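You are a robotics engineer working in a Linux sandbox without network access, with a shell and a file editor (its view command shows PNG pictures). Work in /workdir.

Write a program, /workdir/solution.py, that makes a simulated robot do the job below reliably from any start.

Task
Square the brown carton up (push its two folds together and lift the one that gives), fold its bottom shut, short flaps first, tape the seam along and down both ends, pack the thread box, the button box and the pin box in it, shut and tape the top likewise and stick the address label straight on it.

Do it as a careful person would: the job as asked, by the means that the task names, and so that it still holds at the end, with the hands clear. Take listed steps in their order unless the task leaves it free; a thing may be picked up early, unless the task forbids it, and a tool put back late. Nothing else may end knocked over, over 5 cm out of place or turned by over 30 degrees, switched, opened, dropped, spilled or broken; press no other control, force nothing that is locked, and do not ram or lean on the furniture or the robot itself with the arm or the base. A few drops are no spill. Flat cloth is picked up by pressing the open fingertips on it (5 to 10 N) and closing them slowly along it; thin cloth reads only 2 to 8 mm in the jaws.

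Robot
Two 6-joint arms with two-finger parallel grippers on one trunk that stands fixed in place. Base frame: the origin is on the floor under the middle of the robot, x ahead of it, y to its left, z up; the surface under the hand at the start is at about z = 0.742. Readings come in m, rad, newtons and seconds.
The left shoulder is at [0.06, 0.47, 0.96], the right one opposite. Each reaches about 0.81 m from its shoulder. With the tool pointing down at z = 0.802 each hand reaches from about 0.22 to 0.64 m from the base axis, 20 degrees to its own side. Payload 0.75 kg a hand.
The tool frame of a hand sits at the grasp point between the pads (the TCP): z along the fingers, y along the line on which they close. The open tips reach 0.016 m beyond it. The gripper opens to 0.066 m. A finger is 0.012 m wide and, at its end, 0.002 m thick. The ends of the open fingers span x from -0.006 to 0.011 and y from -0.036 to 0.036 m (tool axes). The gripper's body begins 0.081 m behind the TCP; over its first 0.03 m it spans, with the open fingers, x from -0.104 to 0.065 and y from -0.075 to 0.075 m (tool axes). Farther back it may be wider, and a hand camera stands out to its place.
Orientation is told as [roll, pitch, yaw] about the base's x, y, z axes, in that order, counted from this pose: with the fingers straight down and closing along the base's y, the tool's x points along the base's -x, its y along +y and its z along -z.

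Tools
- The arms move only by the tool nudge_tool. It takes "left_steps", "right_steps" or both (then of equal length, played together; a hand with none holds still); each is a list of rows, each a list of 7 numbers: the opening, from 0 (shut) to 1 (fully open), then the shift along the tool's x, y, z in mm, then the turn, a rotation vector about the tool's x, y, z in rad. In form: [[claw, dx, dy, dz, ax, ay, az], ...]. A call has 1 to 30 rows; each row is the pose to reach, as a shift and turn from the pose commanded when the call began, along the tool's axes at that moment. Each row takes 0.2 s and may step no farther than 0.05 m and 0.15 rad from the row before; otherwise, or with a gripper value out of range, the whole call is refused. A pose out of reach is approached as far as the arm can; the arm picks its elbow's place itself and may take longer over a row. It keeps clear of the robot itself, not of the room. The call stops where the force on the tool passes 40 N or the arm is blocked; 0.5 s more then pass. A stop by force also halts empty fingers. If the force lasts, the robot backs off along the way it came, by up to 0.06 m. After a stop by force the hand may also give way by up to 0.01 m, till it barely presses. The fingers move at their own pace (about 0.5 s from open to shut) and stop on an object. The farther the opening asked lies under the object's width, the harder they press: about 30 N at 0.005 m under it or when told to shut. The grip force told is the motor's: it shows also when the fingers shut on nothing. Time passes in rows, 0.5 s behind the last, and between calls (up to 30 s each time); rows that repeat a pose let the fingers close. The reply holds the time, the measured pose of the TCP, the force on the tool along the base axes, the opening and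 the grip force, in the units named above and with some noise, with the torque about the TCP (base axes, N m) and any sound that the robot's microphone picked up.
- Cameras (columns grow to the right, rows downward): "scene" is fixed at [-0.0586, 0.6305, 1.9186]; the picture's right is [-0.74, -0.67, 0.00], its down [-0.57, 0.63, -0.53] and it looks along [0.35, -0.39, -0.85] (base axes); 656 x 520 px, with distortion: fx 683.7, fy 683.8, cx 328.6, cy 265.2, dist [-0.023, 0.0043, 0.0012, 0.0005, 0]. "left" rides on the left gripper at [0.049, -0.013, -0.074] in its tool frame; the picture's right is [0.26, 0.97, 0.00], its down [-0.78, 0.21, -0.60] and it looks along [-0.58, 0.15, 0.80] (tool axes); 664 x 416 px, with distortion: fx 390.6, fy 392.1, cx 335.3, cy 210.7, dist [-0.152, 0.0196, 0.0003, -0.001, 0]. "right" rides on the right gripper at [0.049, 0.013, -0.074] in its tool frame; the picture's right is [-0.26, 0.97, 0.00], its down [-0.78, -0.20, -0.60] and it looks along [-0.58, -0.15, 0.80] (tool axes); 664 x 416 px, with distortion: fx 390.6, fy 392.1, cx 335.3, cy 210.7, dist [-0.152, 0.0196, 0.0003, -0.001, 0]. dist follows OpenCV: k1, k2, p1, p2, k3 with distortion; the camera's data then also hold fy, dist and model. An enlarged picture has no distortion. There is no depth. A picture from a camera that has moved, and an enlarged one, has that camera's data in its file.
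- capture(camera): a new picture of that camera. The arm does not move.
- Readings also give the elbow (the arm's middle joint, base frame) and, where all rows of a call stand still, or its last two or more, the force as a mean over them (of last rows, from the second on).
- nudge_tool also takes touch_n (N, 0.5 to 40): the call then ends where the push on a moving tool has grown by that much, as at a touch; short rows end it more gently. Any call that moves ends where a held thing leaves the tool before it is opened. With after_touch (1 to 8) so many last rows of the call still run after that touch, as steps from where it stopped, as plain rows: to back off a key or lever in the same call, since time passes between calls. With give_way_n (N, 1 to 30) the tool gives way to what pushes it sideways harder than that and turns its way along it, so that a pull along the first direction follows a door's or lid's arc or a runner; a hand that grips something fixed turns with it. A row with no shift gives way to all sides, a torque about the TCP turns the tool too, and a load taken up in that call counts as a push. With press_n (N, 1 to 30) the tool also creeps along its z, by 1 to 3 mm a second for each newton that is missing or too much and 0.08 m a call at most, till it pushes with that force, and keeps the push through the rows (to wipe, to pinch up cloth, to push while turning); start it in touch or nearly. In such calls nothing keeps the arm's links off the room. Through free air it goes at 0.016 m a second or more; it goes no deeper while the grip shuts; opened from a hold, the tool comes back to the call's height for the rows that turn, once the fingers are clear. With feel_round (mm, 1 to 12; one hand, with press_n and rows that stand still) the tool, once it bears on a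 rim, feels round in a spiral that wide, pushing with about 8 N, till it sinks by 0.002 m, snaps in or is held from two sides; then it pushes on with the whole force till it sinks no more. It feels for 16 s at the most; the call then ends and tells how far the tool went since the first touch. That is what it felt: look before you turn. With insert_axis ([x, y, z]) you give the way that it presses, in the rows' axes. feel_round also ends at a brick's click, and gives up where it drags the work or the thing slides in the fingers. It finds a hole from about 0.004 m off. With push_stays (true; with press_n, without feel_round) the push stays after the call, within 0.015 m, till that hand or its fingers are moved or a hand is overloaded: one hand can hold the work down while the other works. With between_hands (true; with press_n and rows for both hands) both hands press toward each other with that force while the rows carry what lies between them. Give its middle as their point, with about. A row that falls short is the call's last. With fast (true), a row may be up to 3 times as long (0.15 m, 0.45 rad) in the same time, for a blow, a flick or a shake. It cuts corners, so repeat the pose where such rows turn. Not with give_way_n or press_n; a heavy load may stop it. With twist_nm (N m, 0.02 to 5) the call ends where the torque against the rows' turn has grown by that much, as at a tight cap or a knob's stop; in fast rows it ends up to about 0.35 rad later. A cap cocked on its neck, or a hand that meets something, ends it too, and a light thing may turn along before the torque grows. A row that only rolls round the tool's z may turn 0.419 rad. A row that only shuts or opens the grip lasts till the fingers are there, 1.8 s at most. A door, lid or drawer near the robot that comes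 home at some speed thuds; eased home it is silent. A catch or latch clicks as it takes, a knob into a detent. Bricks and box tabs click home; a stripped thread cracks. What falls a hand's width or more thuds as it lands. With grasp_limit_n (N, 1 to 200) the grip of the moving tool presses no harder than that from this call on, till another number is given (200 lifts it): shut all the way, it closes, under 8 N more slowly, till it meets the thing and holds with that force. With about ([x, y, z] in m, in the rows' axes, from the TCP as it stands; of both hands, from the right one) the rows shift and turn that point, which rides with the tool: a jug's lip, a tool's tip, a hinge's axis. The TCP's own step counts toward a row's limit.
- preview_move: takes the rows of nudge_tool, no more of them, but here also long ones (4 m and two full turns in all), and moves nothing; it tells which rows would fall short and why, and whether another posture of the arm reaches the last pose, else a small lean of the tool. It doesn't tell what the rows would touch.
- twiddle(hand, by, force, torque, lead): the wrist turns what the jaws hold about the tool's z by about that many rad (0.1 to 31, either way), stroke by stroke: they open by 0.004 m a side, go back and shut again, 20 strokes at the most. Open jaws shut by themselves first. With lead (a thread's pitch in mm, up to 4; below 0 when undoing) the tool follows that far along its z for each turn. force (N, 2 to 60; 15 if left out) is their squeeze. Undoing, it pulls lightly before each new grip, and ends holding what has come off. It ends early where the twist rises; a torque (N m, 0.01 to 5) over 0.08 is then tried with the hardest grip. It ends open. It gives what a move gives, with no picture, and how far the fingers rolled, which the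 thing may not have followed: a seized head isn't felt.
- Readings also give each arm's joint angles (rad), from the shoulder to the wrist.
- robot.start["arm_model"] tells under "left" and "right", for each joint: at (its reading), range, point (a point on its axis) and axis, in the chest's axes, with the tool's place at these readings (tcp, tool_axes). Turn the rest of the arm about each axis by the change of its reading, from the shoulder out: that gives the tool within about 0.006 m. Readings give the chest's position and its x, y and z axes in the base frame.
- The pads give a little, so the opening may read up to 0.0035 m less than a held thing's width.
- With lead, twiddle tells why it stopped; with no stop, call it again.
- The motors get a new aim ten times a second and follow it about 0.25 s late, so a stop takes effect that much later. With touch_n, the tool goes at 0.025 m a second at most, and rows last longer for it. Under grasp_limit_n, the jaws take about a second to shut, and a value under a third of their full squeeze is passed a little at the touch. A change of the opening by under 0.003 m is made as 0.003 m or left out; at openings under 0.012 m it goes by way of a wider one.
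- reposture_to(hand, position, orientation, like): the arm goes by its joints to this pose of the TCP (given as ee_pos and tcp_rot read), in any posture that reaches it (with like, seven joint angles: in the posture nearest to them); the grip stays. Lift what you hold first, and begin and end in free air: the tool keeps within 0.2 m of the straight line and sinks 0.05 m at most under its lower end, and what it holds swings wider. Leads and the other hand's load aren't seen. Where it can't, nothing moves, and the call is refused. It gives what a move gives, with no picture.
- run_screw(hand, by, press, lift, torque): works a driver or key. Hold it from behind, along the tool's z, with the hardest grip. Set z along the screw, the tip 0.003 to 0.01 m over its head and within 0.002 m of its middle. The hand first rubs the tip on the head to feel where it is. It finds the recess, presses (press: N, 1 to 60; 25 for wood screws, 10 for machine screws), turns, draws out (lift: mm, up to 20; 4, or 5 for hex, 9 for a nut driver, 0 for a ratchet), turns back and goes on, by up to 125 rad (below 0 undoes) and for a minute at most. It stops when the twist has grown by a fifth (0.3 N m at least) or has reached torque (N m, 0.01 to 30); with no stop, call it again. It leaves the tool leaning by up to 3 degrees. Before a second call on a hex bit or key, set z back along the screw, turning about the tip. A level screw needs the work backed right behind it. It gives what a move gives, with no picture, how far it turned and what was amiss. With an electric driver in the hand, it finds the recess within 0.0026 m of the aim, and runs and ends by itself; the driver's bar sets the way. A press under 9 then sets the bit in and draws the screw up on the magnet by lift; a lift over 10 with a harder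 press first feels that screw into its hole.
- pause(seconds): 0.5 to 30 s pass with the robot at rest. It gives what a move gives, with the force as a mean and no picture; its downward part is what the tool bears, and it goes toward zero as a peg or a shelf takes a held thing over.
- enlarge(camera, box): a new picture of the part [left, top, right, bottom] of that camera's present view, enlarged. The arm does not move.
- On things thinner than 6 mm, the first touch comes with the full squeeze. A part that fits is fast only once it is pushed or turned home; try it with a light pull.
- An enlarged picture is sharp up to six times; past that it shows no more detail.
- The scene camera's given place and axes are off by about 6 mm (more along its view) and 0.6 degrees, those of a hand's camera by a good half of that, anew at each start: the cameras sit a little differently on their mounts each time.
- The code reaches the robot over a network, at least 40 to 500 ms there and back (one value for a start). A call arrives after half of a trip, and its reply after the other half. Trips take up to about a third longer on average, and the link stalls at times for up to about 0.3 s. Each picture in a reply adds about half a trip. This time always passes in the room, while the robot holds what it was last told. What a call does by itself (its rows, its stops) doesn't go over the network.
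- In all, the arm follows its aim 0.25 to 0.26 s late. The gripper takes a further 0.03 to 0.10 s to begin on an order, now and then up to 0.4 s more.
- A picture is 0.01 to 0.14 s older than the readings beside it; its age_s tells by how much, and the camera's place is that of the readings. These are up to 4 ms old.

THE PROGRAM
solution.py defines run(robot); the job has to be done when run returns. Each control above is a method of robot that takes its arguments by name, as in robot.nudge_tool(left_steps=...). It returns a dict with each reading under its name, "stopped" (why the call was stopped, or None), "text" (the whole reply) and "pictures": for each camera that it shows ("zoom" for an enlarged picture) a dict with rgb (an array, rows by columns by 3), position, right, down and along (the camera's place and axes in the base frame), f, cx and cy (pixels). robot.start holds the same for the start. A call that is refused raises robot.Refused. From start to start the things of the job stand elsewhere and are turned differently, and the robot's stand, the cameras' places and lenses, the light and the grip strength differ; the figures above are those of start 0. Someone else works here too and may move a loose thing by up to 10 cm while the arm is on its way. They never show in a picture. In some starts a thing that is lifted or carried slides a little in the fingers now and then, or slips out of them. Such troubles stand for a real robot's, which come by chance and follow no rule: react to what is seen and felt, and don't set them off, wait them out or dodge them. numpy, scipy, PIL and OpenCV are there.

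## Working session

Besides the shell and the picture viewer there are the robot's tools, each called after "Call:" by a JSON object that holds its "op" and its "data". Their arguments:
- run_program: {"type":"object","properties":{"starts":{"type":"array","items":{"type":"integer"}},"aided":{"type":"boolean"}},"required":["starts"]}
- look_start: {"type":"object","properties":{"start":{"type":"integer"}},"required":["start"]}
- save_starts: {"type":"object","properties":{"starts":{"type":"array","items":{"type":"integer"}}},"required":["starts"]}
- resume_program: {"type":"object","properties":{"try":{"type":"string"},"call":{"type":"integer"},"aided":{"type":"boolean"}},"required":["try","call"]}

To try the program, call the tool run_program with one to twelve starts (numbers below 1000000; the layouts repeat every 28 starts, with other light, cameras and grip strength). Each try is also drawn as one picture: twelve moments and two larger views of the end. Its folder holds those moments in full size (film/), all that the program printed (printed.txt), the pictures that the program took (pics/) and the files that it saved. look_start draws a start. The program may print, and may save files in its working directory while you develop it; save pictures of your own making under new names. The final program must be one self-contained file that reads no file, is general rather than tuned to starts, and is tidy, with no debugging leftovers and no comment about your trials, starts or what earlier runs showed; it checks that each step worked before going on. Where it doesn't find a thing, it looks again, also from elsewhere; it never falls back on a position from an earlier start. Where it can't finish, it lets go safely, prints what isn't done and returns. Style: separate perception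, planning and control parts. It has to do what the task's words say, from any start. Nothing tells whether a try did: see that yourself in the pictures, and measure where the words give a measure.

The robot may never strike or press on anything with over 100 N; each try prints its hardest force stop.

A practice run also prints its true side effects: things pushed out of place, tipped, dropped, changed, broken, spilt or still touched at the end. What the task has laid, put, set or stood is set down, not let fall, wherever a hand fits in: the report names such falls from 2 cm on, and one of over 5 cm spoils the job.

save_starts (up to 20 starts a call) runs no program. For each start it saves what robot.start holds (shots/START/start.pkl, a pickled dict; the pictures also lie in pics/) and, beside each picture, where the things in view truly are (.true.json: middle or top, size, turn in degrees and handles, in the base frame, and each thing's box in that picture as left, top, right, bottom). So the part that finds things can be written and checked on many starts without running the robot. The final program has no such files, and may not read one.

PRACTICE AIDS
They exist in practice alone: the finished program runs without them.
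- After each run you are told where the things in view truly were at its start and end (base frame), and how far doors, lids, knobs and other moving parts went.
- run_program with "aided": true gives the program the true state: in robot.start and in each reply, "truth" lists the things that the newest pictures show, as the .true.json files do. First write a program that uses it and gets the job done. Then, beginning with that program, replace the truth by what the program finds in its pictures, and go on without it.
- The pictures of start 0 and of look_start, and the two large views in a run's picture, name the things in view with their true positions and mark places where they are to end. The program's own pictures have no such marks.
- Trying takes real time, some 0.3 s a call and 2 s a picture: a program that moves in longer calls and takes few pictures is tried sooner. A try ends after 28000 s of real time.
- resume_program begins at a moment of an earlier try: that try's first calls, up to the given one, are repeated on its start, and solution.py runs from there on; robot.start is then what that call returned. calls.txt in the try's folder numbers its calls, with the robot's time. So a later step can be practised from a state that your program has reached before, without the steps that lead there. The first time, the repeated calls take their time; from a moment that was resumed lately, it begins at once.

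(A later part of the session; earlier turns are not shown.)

```bash
cd /workdir; cat src/60_control.py dev/harness.py dev/vis.py dev/fake2.py dev/build.py solution.py
```

```text
# ======================================================================================
# Control
# ======================================================================================

class Stopped(Trouble):
    """The robot ended a move early."""


class Hand:
    """What is known of one arm. Poses are true ones, save sent and read, which are the robot's."""

    def __init__(self, side):
        self.side = side
        self.offsets = np.zeros(6)
        self.read_q = self.read = self.opening = self.force = None
        self.aim = Goal(grip=1.0, push=ZERO)
        self.sent, self.in_step = None, False
        self.rubbing, self.bias = np.zeros(6), np.zeros(6)
        self.let_go()

    def let_go(self):
        self.load, self.load_centre = 0.0, ZERO
        self.cargo = self.tool_point = self.upright = None

    def take_reading(self, reply):
        signs = vec(-1, 1, 1, -1, 1, -1) if self.side == LEFT else 1
        self.read_q = np.delete(reply[self.side + "_joint angles"], 2) * signs
        R = Rotation.from_euler("xyz", reply[self.side + "_tcp_rot"]).as_matrix() @ DOWN
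        self.read = (np.array(reply[self.side + "_ee_pos"], float), R)
        self.opening = reply[self.side + "_grip_width"]
        self.force = np.array(reply[self.side + "_contact_force"], float)

    @property
    def q(self):
        return self.read_q + self.offsets

    @property
    def pose(self):
        return corrected(self.side, self.read_q, self.offsets, self.read)

    @property
    def aimed_q(self):
        q = nearest_form(posture(self.side, self.aim.p, self.aim.R), self.q)
        return self.q if np.isnan(q).any() else q

    def point(self, pose=None):
        p, R = pose or self.pose
        return p if self.tool_point is None else p + R @ self.tool_point

    def commands(self, path):
        """The poses to send so that the hand follows the path in spite of sag and friction."""
        p, R, pushes = (np.array([getattr(goal, key) for goal in path])
                        for key in ("p", "R", "push"))
        start = self.aimed_q
        q = joint_path(self.side, p, R, start)
        if joint_room(q).min() < 0:
            raise Trouble(f"the {self.side} hand cannot reach {p[joint_room(q).argmin()].round(3)}")
        chain = Chain(self.side, q)
        point = self.point((chain.p, chain.R))
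        travel = np.diff(q, axis=0, prepend=start[None])
        if self.tool_point is None:
            gain = np.diff(pushes, axis=0, prepend=self.aim.push[None])
            travel += chain.torques(point, gain) / JOINT_STIFFNESS
        rubbing = [self.rubbing]
        for step in travel:
            rubbing.append(np.clip(rubbing[-1] + step / 0.003, -1, 1))
        torques = chain.torques(point, pushes) - chain.weight_torques(self.load, self.load_centre)
        sent = Chain(self.side, q - self.offsets + self.bias + torques / JOINT_STIFFNESS
                     + JOINT_FRICTION * rubbing[1:])
        return [Command(*entry) for entry in zip(sent.p, sent.R, path, rubbing[1:])]


class Command(NamedTuple):
    p: np.ndarray
    R: np.ndarray
    goal: Goal
    rubbing: np.ndarray


def steps_between(a, b, step, spin):
    return int(np.ceil(max(norm(b.p - a.p) / step, norm(rotvec(a.R.T @ b.R)) / spin) - 1e-6))


def between(a, b, share):
    return b._replace(p=a.p + share * (b.p - a.p), R=a.R @ rot(share * rotvec(a.R.T @ b.R)))


class Arms:
    """Moves the two hands along paths."""

    def __init__(self, robot):
        self.robot = robot
        self.hands = {side: Hand(side) for side in SIDES}
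        self.sounds = []
        self._note(robot.start)
        for hand in self.hands.values():
            hand.sent = hand.read
            hand.aim = Goal(*hand.pose, 1.0, ZERO)

    def __getitem__(self, side):
        return self.hands[side]

    def _note(self, reply):
        if "left_ee_pos" in reply:
            for hand in self.hands.values():
                hand.take_reading(reply)
        self.sounds += str(reply.get("heard") or "").replace(",", " ").split()

    def call(self, tool, **arguments):
        try:
            reply = getattr(self.robot, tool)(**arguments)
        except self.robot.Refused as refusal:
            raise Trouble(f"{tool} was refused: {refusal}") from None
        self._note(reply)
        return reply

    def wait(self, seconds):
        self.call("pause", seconds=seconds)

    def calibrate(self, side, offsets):
        hand = self[side]
        p, R = corrected(side, hand.aimed_q - hand.offsets, offsets - hand.offsets, hand.aim[:2])
        hand.aim, hand.offsets = hand.aim._replace(p=p, R=R), offsets

    def get_in_step(self, side):
        """In free air: sends a whole pose, so that what the robot was told is known again."""
        hand = self[side]
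        if hand.in_step:
            return
        p, R = hand.read[0] + 0.015 * Z, hand.read[1]
        try:
            self.call("reposture_to", hand=side, position=p.tolist(),
                      orientation=Rotation.from_matrix(R @ DOWN).as_euler("xyz").tolist())
        except Trouble:
            return
        hand.sent, hand.in_step, hand.bias = (p, R), True, np.zeros(6)
        hand.aim = Goal(*hand.pose, hand.aim.grip, ZERO)

    def move(self, paths, step=0.03, spin=0.12, hold=0, **options):
        """Plays a goal or a list of goals for each hand named in paths, all in time."""
        paths = self._fill(paths, step, spin, hold)
        rows = self._limit({side: self[side].commands(path) for side, path in paths.items()})
        count = len(next(iter(rows.values())))
        turning = max(sum(norm(rotvec(a.R.T @ b.R)) for a, b in zip(row, row[1:]))
                      for row in rows.values())
        size = int(np.ceil(count / np.ceil(count / (30 if turning < 2.5 else 18))))
        for first in range(0, count, size):
            self._send({side: row[first:first + size] for side, row in rows.items()}, options)

    def _fill(self, paths, step, spin, hold):
        filled = {side: [self[side].aim] for side in paths}
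        for goals in zip(*([path] if isinstance(path, Goal) else path for path in paths.values())):
            ends = [(path[-1], Goal(*(old if new is None else new
                                      for old, new in zip(path[-1], goal))))
                    for path, goal in zip(filled.values(), goals)]
            count = max(max(steps_between(a, b, step, spin), int(np.ceil(
                norm(b.push - a.push) / 4 - 1e-6)), 1) for a, b in ends)
            for path, (a, b) in zip(filled.values(), ends):
                path += [between(a, b, share)._replace(push=a.push + share * (b.push - a.push))
                         for share in np.arange(1, count + 1) / count]
        return {side: path[1:] + path[-1:] * hold for side, path in filled.items()}

    def _limit(self, rows):
        """Splits the steps that the robot would refuse as too long."""
        limited = {side: [Goal(*self[side].sent)] for side in rows}
        for commands in zip(*rows.values()):
            ends = [(row[-1], command) for row, command in zip(limited.values(), commands)]
            count = max(1, *(steps_between(a, b, 0.049, 0.148) for a, b in ends))
            for row, (a, b) in zip(limited.values(), ends):
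                row += [between(a, b, share) for share in np.arange(1, count + 1) / count]
        return {side: row[1:] for side, row in limited.items()}

    def _send(self, rows, options):
        steps = {}
        for side, row in rows.items():
            p, R = self[side].sent
            steps[side + "_steps"] = [
                np.r_[c.goal.grip, 1000 * R.T @ (c.p - p), rotvec(R.T @ c.R)].tolist() for c in row]
        reply = self.call("nudge_tool", **steps, **options)
        short = "out of reach" in reply["text"]
        for side, row in rows.items():
            hand, last = self[side], row[-1]
            if reply["stopped"] or short:
                last = min(row, key=lambda c: norm(c.goal.p - hand.pose[0])
                           + 0.1 * norm(rotvec(c.goal.R.T @ hand.pose[1])))
                hand.in_step = False
            hand.sent, hand.aim, hand.rubbing = last[:2], last.goal, last.rubbing
        if "commanded pose is now the measured" in reply["text"]:
            for hand in self.hands.values():
                hand.sent, hand.aim = hand.read, Goal(*hand.pose, hand.aim.grip, ZERO)
        if reply["stopped"] or short:
            raise Stopped(reply["stopped"] or "a hand could not follow its path")

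    def shift(self, side, by, **options):
        self.move({side: Goal(self[side].aim.p + by)}, **options)

    def grip(self, side, opening, hold=3, **options):
        self.move({side: Goal(grip=opening)}, hold=hold, **options)

    def settle(self, *sides, tolerance=0.001):
        """In free air: works off what the hands still lack of their aims."""
        for _ in range(3):
            paths = {}
            for hand in (self[side] for side in sides):
                if norm(hand.pose[0] - hand.aim.p) > tolerance:
                    error = hand.aimed_q - hand.q
                    error[np.abs(error) < 0.001] = 0
                    rubbing = np.where(error != 0, np.sign(error), hand.rubbing)
                    hand.bias = np.clip(
                        hand.bias + error * np.where(rubbing * hand.rubbing > 0, 1, 0.5), -0.06, 0.06)
                    hand.rubbing, paths[hand.side] = rubbing, hand.aim
            if not paths:
                return
            self.move(paths)

    def feel(self, side, direction, distance=0.03, step=0.003):
        """Steps in a direction until the hand stays behind; returns where, or None."""
        hand, least = self[side], np.inf
        for _ in range(int(distance / step) + 1):
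            self.shift(side, step * direction)
            lag = (hand.aim.p - hand.pose[0]) @ direction
            if lag - least > 0.9 * step:
                return hand.pose[0]
            least = min(lag, least + 0.0005)
        return None
"""dev wrapper: logs, stores every shot with truth, checkpoints. solution.py: from harness import *; def run(robot): play(robot,[steps],ckpt)"""
import sys,os,io,pickle,time,traceback; sys.path.insert(0,'/workdir/dev')
import build; sol=build.load()
from sol import *
np.set_printoptions(precision=4,suppress=True,linewidth=220)
LOG=None; G=dict(n=0,truth={},t0=time.time(),place=None)
def log(*a):
    global LOG
    LOG=LOG or open('log.txt','a',buffering=1); print(f"[{G['n']}]",*a,file=LOG)
sol.print=log
def shapes():
    d={k:v for k,v in vars(sol).items() if isinstance(v,Shape)}; d.update(BOX_SHAPES); return d
def dump(o,f):
    ids={id(v):k for k,v in shapes().items()}
    class P(pickle.Pickler):
        def persistent_id(s,x): return 'robot' if isinstance(x,Proxy) else ids.get(id(x)) if isinstance(x,Shape) else None
    P(f).dump(o)
def undump(f,robot=None):
    class U(pickle.Unpickler):
        def persistent_load(s,k): return robot if k=='robot' else shapes()[k]
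    return U(f).load()
class Proxy:
    def __init__(s,r): s.r=r; s.start=r.start; s.Refused=r.Refused; G['truth']={t['name']:t for t in r.start.get('truth',[])}
    def __getattr__(s,name):
        if name.startswith('__'): raise AttributeError(name)
        def f(**k):
            try: r=getattr(s.r,name)(**k)
            except s.Refused as e: log('REFUSED',name,str(e)[:150]); raise
            G['n']+=1; G['last']=r
            if r.get('pictures'): G['seen']={t['name']:t for t in r.get('truth',[])}; G['truth'].update(G['seen'])
            if r.get('stopped') or 'out of reach' in r.get('text',''): log('!!',r.get('stopped') or [l for l in r['text'].split('\n') if 'out of reach' in l][0][:170])
            if r.get('heard'): log('heard',r['heard'])
            return r
        return f
_shoot=Workplace.shoot
def shoot(s,camera,box=None):
    sh=_shoot(s,camera,box); pic=dict(sh.picture); pic['rgb']=cv2.imencode('.png',pic['rgb'])[1]
    with open('shots.pkl','ab') as f: dump(dict(n=G['n'],shot=sh._replace(picture=pic),truth=G.get('seen',{}),things=dict(s.things),hands={h:s.arms[h].pose for h in SIDES}),f)
    return sh
Workplace.shoot=shoot
def load_shots(run):
    out=[]; f=open(f'/workdir/runs/{run}/shots.pkl','rb')
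    while True:
        try: d=undump(f)
        except EOFError: return out
        out.append(d)
def decoded(d): return d['shot']._replace(picture=dict(d['shot'].picture,rgb=cv2.imdecode(d['shot'].picture['rgb'],1)))
def save(place,name):
    with open(name+'.pkl','wb') as f: dump((G['n'],G['truth'],place),f)
    log('CKPT',name,f"t={G.get('last',{}).get('time_s',0):.0f} real={time.time()-G['t0']:.0f}")
def restore(path,robot=None):
    G['n'],G['truth'],place=undump(open(f'/workdir/runs/{path}.pkl','rb'),robot); return place
def show(place,tag='',*hs):
    o=tag
    for h in hs or SIDES:
        H=place.arms[h]; p,R=H.pose; o+=f" |{h[0]} {(p*1000).round().astype(int)} e{np.round((p-H.aim.p)*1000).astype(int)} r{np.round(np.degrees(rotvec(R@H.aim.R.T))).astype(int)} F{H.force.round().astype(int)} g{H.opening*1000:.0f}"
    log(o)
def play(robot,steps,ckpt=None):
    r=Proxy(robot); place=restore(ckpt,r) if ckpt else Workplace(r); G['place']=place
    if ckpt: place.arms._note(robot.start)
    for i,s in enumerate(steps):
        try: s(place)
        except Trouble as e: log('TROUBLE',s.__name__,e,[f'{f.name}:{f.lineno}' for f in traceback.extract_tb(e.__traceback__)][1:]); save(place,'trouble'); return
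        except Exception: log(traceback.format_exc()[-1200:]); return
        save(place,s.__name__)
import sys; sys.path.insert(0,'/workdir/dev')
import build,pickle,json,time,glob,os; build.load()
from sol import *
np.set_printoptions(precision=4,suppress=True,linewidth=200)
def draw(view,things,others=(),hid=True):
    im=view.rgb.clip(0,255).astype('u1').copy()
    if hid: im[view.hidden>.5]=im[view.hidden>.5]//2+np.array([0,0,40],'u1')
    for t in things:
        o=Outline(t,view,[x for x in others if x is not t])
        for p,f in zip(o.pixels,o.free): cv2.circle(im,(int(p[0]*16),int(p[1]*16)),22,(255,0,255) if f else (0,255,255),-1,cv2.LINE_AA,4)
    return im
def sheet(ims,cols,w=520,h=None,out='/workdir/view/a.png'):
    h=h or int(w*.72); I=[]
    for im in ims:
        s=min(w/im.shape[1],h/im.shape[0]); x=cv2.resize(im,None,fx=s,fy=s,interpolation=cv2.INTER_AREA); c=np.zeros((h,w,3),'u1'); c[:min(h,x.shape[0]),:min(w,x.shape[1])]=x[:h,:w]; I.append(c)
    I+=[I[0]*0]*(-len(I)%cols); cv2.imwrite(out,np.vstack([np.hstack(I[i:i+cols]) for i in range(0,len(I),cols)])[...,::-1])
def rq(r,h): return np.delete(r[h+'_joint angles'],2)*(vec(-1,1,1,-1,1,-1) if h=='left' else 1)
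def rballs(r):
    b=[Chain(h,rq(r,h)).silhouette(r[h+'_grip_width']/JAW) for h in SIDES]; return np.vstack([x[0] for x in b]),np.concatenate([x[1] for x in b])
"""dry run with kinematics only: python3 dev/fake2.py START"""
import sys,os,pickle,json,runpy,shutil
shutil.rmtree('/tmp/fake',True); os.makedirs('/tmp/fake'); os.chdir('/tmp/fake'); sys.path.insert(0,'/workdir/dev')
from harness import *
import harness
class Robot:
    class Refused(Exception): pass
    def __init__(s,n):
        s.start=pickle.load(open(f'/workdir/shots/{n}/start.pkl','rb')); s.start['truth']=json.load(open(f'/workdir/shots/{n}/pics/000_scene.true.json'))['things']; s.r=dict(s.start); s.cmd={}; s.q={}
        for h in SIDES: H=Hand(h); H.take_reading(s.start); s.cmd[h]=H.read; s.q[h]=H.read_q
    def _set(s,h,g=None):
        q=nearest_form(posture(h,*s.cmd[h]),s.q[h])
        if np.isnan(q).any(): return
        s.q[h]=q; q=q+Chain(h,q).weight_torques(0,ZERO)/JOINT_STIFFNESS; c=Chain(h,q)
        s.r[h+'_ee_pos']=c.p; s.r[h+'_tcp_rot']=Rotation.from_matrix(c.R@DOWN).as_euler('xyz'); s.r[h+'_joint angles']=np.insert(q*(vec(-1,1,1,-1,1,-1) if h=='left' else 1),2,0)
        if g is not None: s.r[h+'_grip_width']=.066*g
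    def _out(s): return dict(s.r,text='',stopped=None,pictures={})
    def nudge_tool(s,left_steps=None,right_steps=None,**k):
        for h,rows in (('left',left_steps),('right',right_steps)):
            if rows:
                assert len(rows)<=30; p,R=s.cmd[h]
                for w in rows:
                    n=(p+R@vec(*w[1:4])/1000,R@rot(w[4:])); assert norm(n[0]-s.cmd[h][0])<.05 and norm(rotvec(n[1].T@s.cmd[h][1]))<.15 and 0<=w[0]<=1; s.cmd[h]=n; s._set(h,w[0])
        return s._out()
    def reposture_to(s,hand,position,orientation,**k): s.cmd[hand]=(vec(*position),Rotation.from_euler('xyz',orientation).as_matrix()@DOWN); s._set(hand); return s._out()
    def pause(s,**k): return s._out()
    def capture(s,camera): return dict(s._out(),pictures=s.start['pictures'])
    def enlarge(s,camera,box): return dict(s._out(),pictures={'zoom':s.start['pictures'][camera]})
if __name__=='__main__':
    _f=Calibration.fit
    def fit(s,shots): _f(s,shots); s.errors*=0; return shots
    Calibration.fit=fit
    runpy.run_path('/workdir/solution.py')['run'](Robot(int(sys.argv[1]) if len(sys.argv)>1 else 15)); print(open('log.txt').read())
"""concatenates src/*.py; 'load()' execs them with true file names"""
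import glob,types,sys
def files(): return sorted(glob.glob('/workdir/src/*.py'))
def text(): return '\n\n\n'.join(open(f).read().strip('\n') for f in files())+'\n'
def load(name='sol'):
    m=types.ModuleType(name); sys.modules[name]=m
    for f in files(): exec(compile(open(f).read(),f,'exec'),m.__dict__)
    return m
if __name__=='__main__': open('/workdir/solution.py','w').write(text())
import sys; sys.path.insert(0,'/workdir/dev')
from harness import *
def collect(p):
    c=p.calibration; log((c.errors*1000).round().astype(int),c.mat.p,heading(c.mat.R[:,0]))
    for pt in (vec(.45,.4,.75),vec(.48,-.3,.77)): p.close_view(pt,.25)
    for x in (.36,.56): p.look(LEFT,vec(x,.38,.75),.15,vec(.3,0,-1),.33)
    for x in (.38,.57): p.look(RIGHT,vec(x,-.3,.78),.15,vec(.3,0,-1),.3)
    T=G['truth']
    if 'blue tape gun' in T:
        t=T['blue tape gun']; g=vec(*t['centre'])+.04*bearing(t['yaw'])
        for d in (vec(0,0,-1),vec(1,0,-1),vec(0,1,-.8)): p.look(RIGHT,g,.12,d,.24)
def run(robot): play(robot,[calibrate,collect])
```

```bash
cd /workdir; cat dev/steps.py dev/exp_label.py; cat runs/017_start15/solution.py runs/021_start15/solution.py runs/048_start15/solution.py
```

```text
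from plan import *
def st(b,tag,pic=False,rad=.17):
    b.zoom(A([.43,0,.88]),rad) if pic else b.cap(); b.show(tag); b.angles(); note(b)
FAKE=os.getcwd()=='/tmp/fake'
def frame(b):
    if FAKE and 'C' in b.mem: return b.mem['C']
    return carton(b)
def stand_up(b,C,yaw):
    a,u,v,th,_=tube(b); note(b)
    if FAKE: a,u,v,th=A([.4647,.18,.7454]),-Y,X,83
    roof=a+.05*u+.14*wall(u,th); R=zy(v,Z); G=tip(roof-.033*v,R)
    route(b,'left',G-.11*v,R,.5); b.settle('left')
    b.go(left=(G,R),v=.02); b.go(left=(G,R,0),hold=3); b.go(left=(G+.07*Z,R),v=.02)
    u=Rz(yaw)[:,0]; v=np.cross(Z,u); R2=zy(-Z,v); G2=tip(C+.07*v-.033*u+.151*Z,R2)
    P=lerp((G+.07*Z,R),(G2+.025*Z,R2),2); b.go(left=[(P[0][0]+.03*Z,P[0][1]),P[1]]); b.settle('left')
    b.go(left=(G2+.005*Z,R2),v=.01)
    b.go(left=(None,None,.4),hold=3); b.go(left=[(G2+.04*Z,rv(-.25*v)@R2),(G2+.11*Z,rv(-.5*v)@R2)])
    b.mem['C']=(C+.167*Z,u,v)
def short_flaps(b,end='bottom'):
    C,u,v=frame(b); N={'left':u,'right':-u}; LEAN={'left':0,'right':-11}
    SK=[f'brown carton {h} {end} flap' for h in SH]
    def at(h,ang,r,tilt,g,F=0):
        t=np.radians(ang); n=N[h]
        return (*padpose(h,C-.1017*n-.004*Z+.02*v,n,ang,r,tilt,g,LEAN[h]),F*(np.cos(t)*n-np.sin(t)*Z))
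    def both(L,**k):
        W={h:[at(h,*a) for a in L] for h in SH}; check(b,str(L[-1]),SK,**W); b.go(**W,**k)
    for h in SH: route(b,h,*at(h,-12,.088,22,.7)[:3])
    b.settle('left','right'); both([(-16,.055,22,.7)]); st(b,'ready')
    both([(0,.053,22,.7),(20,.053,22,.7,3),(45,.052,22,.7,4)],v=.01); st(b,'45')
    both([(70,.05,22,.5,4),(90,.046,22,.2,4),(115,.042,20,0,5),(135,.04,15,0,5),(160,.036,12,0,6)],v=.01); b.call('pause',seconds=15); st(b,'deep',1)
    both([(135,.04,15,0,3),(110,.04,20,0,0),(80,.04,22,0),(45,.06,22,0),(20,.11,22,0)]); st(b,'back',1)
def long_flaps(b,end='bottom'):
    C,u,v=frame(b); N={'left':-v,'right':v}; LEAN={'left':-22,'right':0}
    SK=[f'brown carton {h} {end} flap' for h in ('front','back','left','right')]
    def at(h,ang,r,tilt,g,F=0):
        t=np.radians(ang); n=N[h]
        return (*padpose(h,C-.0717*n,n,ang,r,tilt,g,LEAN[h]),F*(np.cos(t)*n-np.sin(t)*Z))
    def both(L,**k):
        W={h:[at(h,*a) for a in L] for h in SH}; check(b,str(L[-1]),SK,**W); b.go(**W,**k)
    for h in SH: route(b,h,*at(h,-10,.095,30,.7)[:3])
    b.settle('left','right'); both([(-16,.052,30,.7)]); st(b,'ready')
    both([(0,.05,30,.7),(25,.05,30,.7,4)],v=.01); st(b,'25',1); both([(45,.05,35,.5,5)],v=.01); st(b,'45')
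    both([(70,.048,38,.3,5),(92,.045,38,.1,6)],v=.01); b.call('pause',seconds=12); st(b,'90',1)
    both([(70,.048,38,.1,2),(40,.05,35,.1,0),(10,.08,35,.1)]); st(b,'back',1)
GR=A([[.753,.049,.6562],[.0721,-.9974,-.0082],[.654,.0535,-.7546]]); GR=rv(lg(GR)); GP=A([.1635,.0568,.1197])
GUNBALLS=A([[0,0,0,.03],[-.009,.025,0,.03],[-.05,.02,0,.035],[-.104,.058,0,.062],[-.18,.035,0,.03],[-.27,.033,0,.022]])
def gun_at(b,P,w,beta): R=gunR(w,beta)@b.mem['gR'].T; return P-R@b.mem['gp'],R
def hold_gun(b,gR,gp):
    b.mem['gR'],b.mem['gp']=gR,gp; b.mem['atright']=gp; b.mem['upright']=(gR[:,2],-.25); LOAD['right']=(.45,gp+gR@[-.11,.05,0]); b.mem['heldright']=np.c_[gp+GUNBALLS[:,:3]@gR.T,GUNBALLS[:,3]]
def gun_state(b,tag,learn=False):
    b.cap(); T=b.truth(); t=T.get('blue tape gun'); b.show(tag,'right'); p,R=b.pose('right'); b.angles()
    if t and not FAKE:
        P,Q=gun_pose(t,R@b.mem['gR']); C,u,v=b.mem['C']
        log('      roller uvz',(A([u,v,Z])@(P-C)*1000).round(),'inhand',np.degrees(lg(b.mem['gR'].T@R.T@Q)).round(0),'axis',np.degrees(A([u,Z])@Q[:,2]).round(),'beta',np.degrees(np.arctan2(-Q[2,0],Q[:,0]@u)).round(),[(k,x['centre'],x.get('size')) for k,x in T.items() if 'tape' in k and 'gun' not in k])
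        if learn: hold_gun(b,R.T@Q,R.T@(P-p))
def take_gun(b,G,yaw):
    R=ori(yaw,24,180); P=G+Rz(yaw)@[-.052,-.0175,0]; P[2]=.762
    route(b,'right',P+.07*Z,R,.6); b.go(right=(P+.02*Z,R)); b.settle('right'); b.go(right=(P,R),v=.01); b.go(right=(None,None,0),hold=4); b.mem['gunhome']=(P,R)
    LOAD['right']=(.45,A([.05,0,.03])); b.by('right',.15*Z,v=.005); hold_gun(b,GR,GP-.01*GR[:,0]); b.mem['boxes'].pop('blue tape gun',0)
def hold_both(b,s=-.04,F=9):
    C,u,v=b.mem['C']; R=ori(head(u),45,0); P=tip(C+s*u+.003*Z,R)
    route(b,'left',P+.06*Z,R,1.); b.settle('left'); b.go(left=[(P+.03*Z,R,1,0*Z),(P,R,1,-5*Z),(P,R,1,-F*Z)],v=.01)
def put_gun(b):
    P,R=b.mem['gunhome']; route(b,'right',P+.15*Z,R); b.mem['atright']=np.zeros(3); b.go(right=(P+.11*Z,R),v=.01); b.go(right=(P,R),v=.005); LOAD['right']=(0,np.zeros(3)); b.mem.pop('atright'); b.mem.pop('heldright'); b.mem.pop('upright')
    b.go(right=(P,R,.6),hold=3); b.go(right=(P+.08*Z,R)); b.cap(); note(b)
def vpose(h,H,phi,th,opt,g=.7,F=0,out=0):
    """open jaws round a vertical edge; phi: heading of the diagonal from left to right, th: turn about it"""
    d=Rz(phi)[:,0]; n=d if h=='left' else -d; Q=rv(np.radians(th)*d)
    roll,t0,t1,off=opt; c=np.cos(np.radians(th)); R=Rz(off)@Q@ori(head(n),90-(90-(t0 if c>0 else t1))*c,roll)
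    return tip(H-n*(.1265-.033*g+out),R),R,g,F*n
def flip_path(H0,phi0,H1,phi1,sgn,rolls,F=8):
    K=[(H0+(0,0,z),phi0,0) for z in (0,.02,.04,.06)]
    top=.742+.185
    for t in np.linspace(0,1,19)[1:]:
        H=H0+(H1-H0)*t; H[2]=np.interp(t,[0,.15,.5,.75,1],[H0[2]+.06,top,top,top-.02,H1[2]+.07]); K.append((H,phi0+(phi1-phi0)*t,sgn*180*t))
    K+=[(H1+(0,0,z),phi1,sgn*180) for z in (.045,.02,0)]
    return {h:[vpose(h,H,p,t,rolls[h],F=F) for H,p,t in K] for h in SH}
def pack(b,name,su,th0,th1,zmin,e=.018,dp=.014,pic=True):
    C,u,v=frame(b); b.cap(); t=b.truth()[name]; L,W,Hh=t['size']; c=A(t['centre']); az=head(c-SH['left']); best=None
    for hd in (t['yaw'],t['yaw']+180):
        for th in range(th0,20,3):
            Rb=Rz(hd); R=ori(hd,th,0); P=tip(c+Rb@[L/2-e,0,Hh/2-dp],R); q=ikp('left',P+.06*Z,R)
            if q is not None and q[2]>.5 and abs(q[5])<2.9:
                cost=th+3*abs(q[5])
                if best is None or cost<best[0]: best=(cost,Rb,R,P,th)
                break
    _,Rb,R,P,th0=best
    route(b,'left',P+.06*Z,R,1.); b.go(left=(P+.035*Z,R)); b.settle('left'); b.go(left=(P,R),v=.01); b.go(left=(P,R,0),hold=6,grasp_limit_n=12); b.show('gripped','left')
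    b.go(left=[(P+.03*Z,R),(P+.06*Z,R)],v=.015); b.mem['boxes'].pop(name)
    oc,oR=R.T@(c-P),R.T@Rb; b.mem['heldleft']=A([[*(oc+oR@[s*(L/2-.025),0,0]),.038] for s in (-1,1)])
    def at(z,pitch,k):
        R=Rz(head(v))@Rx(-25*su*k)@ori(0,pitch,0); P=C+.034*v+su*k*.05*u; P[2]=z; return P,R
    P1,R1=at(0,th1,1); z1=max(zmin,.749-(R1@oc)[2]+np.abs((R1@oR)[2])@[L/2,W/2,Hh/2]); log(name,'th0',th0,'tcp z',z1,'touch',.749-(R1@oc)[2]+np.abs((R1@oR)[2])@[L/2,W/2,Hh/2])
    route(b,'left',*at(1.01,th1+15,0)); b.settle('left')
    def S(tag):
        b.zoom(C,.17) if pic else b.cap(); b.show(tag,'left'); b.angles(); t=b.truth().get(name)
        if t: log('      box uvz',(A([u,v,Z])@(A(t['centre'])-C)*1000).round(),t['yaw'],t['tilt'])
    b.go(left=[at(.93,th1,0),at(.87,th1-5,0)],v=.02); S('in')
    b.go(left=[at(.845,th1-3,.3),at(z1+.008,th1,1),at(z1,th1,1)],v=.008,w=.06); S('down'); b.go(left=(None,None,min(1,(W+.012)/.066)),hold=3); b.mem.pop('heldleft')
    b.go(left=[at(z1+.025,th1,.8),at(.88,th1,.3),at(.95,th1+10,0)],v=.02); S('out')
def drag(b,C1,yaw1,h='left'):
    C,u,v=frame(b); n=max(2,int(abs(yaw1-head(u))/10)+1); W=[]
    for t in np.linspace(0,1,n):
        w=Rz(head(u)+(yaw1-head(u))*t)[:,0]; R=ori(head(w),0,-90); P=C+(A([*C1,C[2]])-C)*t-.0983*w+.025*Z; W.append((P,R))
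    P,R=W[0]; check(b,'drag',[k for k in room(b) if 'carton' in k],left=W); route(b,h,P+.075*Z,R,.7); b.settle(h); b.go(left=(P,R),v=.015); b.go(left=(P,R,0),hold=4,grasp_limit_n=200)
    b.go(left=[(P+.004*Z,R) for P,R in W],v=.012,w=.06); b.go(left=W[-1]); b.go(left=(None,None,.6),hold=2); b.by(h,.08*Z); st(b,'dragged',1)
    if FAKE: b.mem['C']=(A([*C1,C[2]]),w,np.cross(Z,w)); b.mem['boxes']={k:x for k,x in b.mem['boxes'].items() if 'carton' not in k}
def tape(b):
    C,u,v=b.mem['C']; w=head(v)
    def at(s,z,be,F=(0,0)): return (*gun_at(b,C+s*u+z*Z,w,be),0,F[0]*u+F[1]*Z)
    def G(tag,L,pic=0,learn=False,**k):
        check(b,tag,[k for k in room(b) if 'carton' in k],right=L); b.go(right=L,v=.006,w=.05,**k); gun_state(b,tag,learn)
        if pic: b.zoom(C-.03*u,.17)
    route(b,'right',*at(.16,.03,80)[:2]); gun_state(b,'carried',True); G('near',[at(.14,-.045,88)],0,True); G('near',[at(.13,-.05,88)],1,True); b.save('near')
    G('wall',[at(.118,-.05,88),at(.116,-.05,88,(-7,0)),at(.116,-.002,88,(-7,0))],hold=2)
    G('corner',[at(.115,.008,88,(-4,0)),at(.112,.022,86,(-1,0))])
    G('in',[at(.088,.022,84)])
    G('top',[at(.085,.014,82,(0,-12)),at(.02,.014,80,(0,-12))],1)
    b.go(left=(None,None,1,0*Z)); b.by('left',.06*Z)
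    R=within('left',C+.055*v+.05*Z,ori(head(-v),40,-90)); P=tip(C+.055*v+.003*Z,R)
    route(b,'left',P+.05*Z,R,0); b.settle('left'); b.go(left=[(P+.02*Z,R,0,0*Z),(P,R,0,-5*Z),(P,R,0,-16*Z)],v=.01)
    G('far',[at(-.085,.014,70,(0,-12))]); G('turn',[at(-.088,.015,30,(0,-3))]); b.save('turn')
    G('round',[at(-.104,.013,27,(0,-6)),at(-.111,.007,25,(3,-5)),at(-.114,-.006,22,(6,-3))])
    G('down',[at(-.114,-.02,20,(7,0)),at(-.114,-.045,20,(7,0))])
    G('cut',[at(-.114,-.045,50,(6,0))],1); G('up',[at(-.135,-.045,56),at(-.135,.03,70)])
    b.go(left=(None,None,0,0*Z)); b.by('left',.06*Z); route(b,'left',A([.35,.4,1.0]),R0); G('back',[at(-.1,.05,70),at(.1,.05,60)],1)
def lab(b,tag,P,rad=.1):
    b.zoom(P,rad); b.show(tag,'right'); t=b.truth().get('address label'); log('     ',t and {k:t[k] for k in ('centre','yaw','tilt','size','foot_top_z')})
def take_label(b,c,yaw,t=50,depth=.014,roll=90):
    l=Rz(yaw+90)[:,0]; R=ori(head(l),90-t,roll); P=tip(c-(.05-depth)*l,R)
    check(b,'label',right=[(P,R,1.)]); route(b,'right',P+.05*Z,R,1.); b.settle('right'); b.cap('right'); b.go(right=(P,R),v=.01); b.settle('right'); lab(b,'at',c); b.cap('right')
    b.go(right=(P,R,.3),hold=2); lab(b,'half',c); b.go(right=(P,R,0),hold=4); lab(b,'shut',c); b.cap('right')
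    return P,R,l
import sys; sys.path.insert(0,'/workdir/dev')
from steps import *
def run(robot):
    b=Bot(robot,'/workdir/runs/056_start15/laid.pkl'); C,u,v=b.mem['C']; C=C+.002*Z
    def at(s,z,t,g=0): R=ori(head(u)+4,90-t,-90); return tip(C+s*u-.03*v+z*Z,R),R,g
    def G(tag,L,**k):
        check(b,tag,right=L); b.go(right=L,v=.004,w=.06,**k); lab(b,tag,C,.13); b.angles()
    a=C-.022*v; R=within('left',a+.05*Z+.04*u,ori(head(-v),40,-90)); on=lambda s,z,F=0: (tip(a+s*u+z*Z,R),R,0,-F*Z)
    route(b,'left',*on(-.005,.05)[:3],room_m=.012); b.settle('left'); b.go(left=[on(-.005,.02),on(-.005,0,4),on(-.005,0,12)],v=.01); check(b,'l',left=[on(-.005,0)]); lab(b,'held',C,.13); b.show('')
    G('open',[at(-.031,.010,22,.15)],hold=3)
    for s in (-.04,-.05,-.06,-.07): G(f'back{s}',[at(s,.010,22,.15)])
    b.cap('right'); b.save('free')
    b.go(left=on(-.04,0,8),v=.005); lab(b,'wipe',C,.13); G('up',[at(-.085,.05,30,.15)]); b.go(left=on(.042,0,8),v=.005); b.go(left=on(.042,0,0)); b.go(left=on(.042,.06,0)); lab(b,'end',C,.13)
import sys; sys.path.insert(0,'/workdir/dev')
from lib import *
def carton(b):
    b.cap(); c=b.truth()['brown carton']; C=A(c['centre']); C[2]=.742; return C,Rz(c['yaw'])[:,0],c['yaw']
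def run(robot):
    b=Bot(robot); sg={'left':1,'right':-1}
    for tl,tr,dz in ((24,14,.001),(24,24,.005),(24,8,.001)):
        log('=====',tl,tr,dz)
        C,u,yaw=carton(b); b.angles()
        R={'left':ori(yaw,tl,-90),'right':ori(yaw+180,tr,90)}
        P={'left':tip(C-.110*u,R['left']),'right':tip(C+.252*u,R['right'])}
        b.go(**{h:(P[h]+.07*Z,R[h],0) for h in SH}); b.go(**{h:(P[h]+.016*Z,R[h]) for h in SH})
        b.settle(*SH); b.show('settled')
        for h in SH:
            P[h]=b.feel(h,-Z); b.go(**{h:(P[h]+(dz*Z if h=='right' else 0),R[h],0,(0 if h=='right' else -3)*Z)}); b.show('hover',h)
        P['right']=P['right']+dz*Z; b.settle('right',tol=.0007)
        for i in range(8):
            b.by('right',-.005*u); b.show('step')
            if (b.pose('right')[0]-b.aim['right'][0])@u>.007: break
        b.angles(); b.cap('right'); b.zoom(C+.24*u,.06)
        P['right']=b.pose('right')[0]
        for F,z in ((8,0),(14,0),(14,.008),(22,.008),(22,.02),(28,.03)):
            b.go(left=(P['left'],None,0,F*u-3*Z),right=(P['right']+z*Z,None,0,-F*u),v=.006)
            b.show(f'F{F} z{z}'); b.angles()
            if b.truth()['brown carton left wall']['now']>6: b.zoom(C+.07*u,.25); b.save('open'); return
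        b.cap('left'); b.cap('right')
        b.go(**{h:[(P[h],R[h],0,0*Z),(P[h]-sg[h]*.01*u+.003*Z,R[h]),(P[h]-sg[h]*.01*u+.08*Z,R[h])] for h in SH},v=.02)
import sys; sys.path.insert(0,'/workdir/dev')
from lib import *
def run(robot):
    b=Bot(robot,'/workdir/runs/017_start15/open.pkl'); u=-Y; yaw=-90
    TL=b.pose('left')[0]+.016*b.aim['left'][1][:,2]; TR=b.pose('right')[0]+.016*b.aim['right'][1][:,2]
    OR=TR-.2*np.sin(np.radians(3.5))*Z-.14*wall(u,10.7); OL=TL+.2*u
    def to(th,ph,F,tl,tr):
        Rl,Rr=ori(yaw,tl,-90),ori(yaw+180,tr,90); a=.2*wall(u,180-ph); c=.14*wall(u,th-ph); d=unit(c-a)
        b.go(left=(tip(OL+a,Rl),Rl,0,F*d),right=(tip(OR+c,Rr),Rr,0,-F*d),v=.01); b.cap(); b.show(f'{th} {ph}'); b.angles()
    for x in ((16,0,12,24,24),(25,0,10,26,26),(40,0,8,32,32),(55,0,6,38,38),(70,0,5,40,40),(85,12,4,40,40),(100,25,4,40,40),(115,40,4,40,40),(128,53,4,40,40),(138,63,4,40,40)): to(*x)
    b.zoom([.47,.06,.9],.25); b.save('over')
    for x in ((125,50,3,40,40),(112,30,2,42,42),(102,15,1,46,46),(96,4,0,48,48),(90,0,0,46,46),(80,0,0,44,44)): to(*x)
    b.go(left=(b.aim['left'][0]-.02*u+.005*Z,None),right=(b.aim['right'][0]+.06*u,None)); b.angles('released'); b.call('pause',seconds=10); b.angles('10s'); b.save('rest');  b.zoom([.47,.06,.8],.25)
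import sys; sys.path.insert(0,'/workdir/dev')
from steps import *
def run(robot):
    b=Bot(robot,'/workdir/runs/047_start15/put.pkl'); C,u,v=b.mem['C']
    H0=C.copy(); H0[2]=.85; H1=A([.42,0,.806]); p0=head(u)-35; O={'left':(180,58,45,-15),'right':(180,45,45,0)}
    def at(out,F=0): return {h:[vpose(h,H0,p0,0,O[h],F=F,out=out)] for h in SH}
    def S(tag,pic=1):
        b.zoom(C-.0*Z,.24) if pic else b.cap(); b.show(tag); b.angles(); T=b.truth(); log('    ',[(k[13:],t['centre']) for k,t in T.items() if 'bottom' in k][:2])
    for h in SH: route(b,h,*at(.045)[h][0][:3])
    b.go(**at(.012)); b.settle('left','right'); S('near',0); b.save('near')
    b.go(**at(0),v=.004); b.go(**at(0,9),hold=2); S('squeeze')
    W=flip_path(H0,p0,H1,-75,1,O,9); n=len(W['left'])
    for a,e in ((0,4),(4,9),(9,13),(13,17),(17,22),(22,n)):
        b.go(**{h:W[h][a:e] for h in SH},v=.012,w=.07); S(f'{e}')
    for F,out in ((0,0),(0,.05)): b.go(**{h:[vpose(h,H1,-75,180,O[h],F=F,out=out)] for h in SH},v=.01)
    S('free'); b.save('flipped')
```

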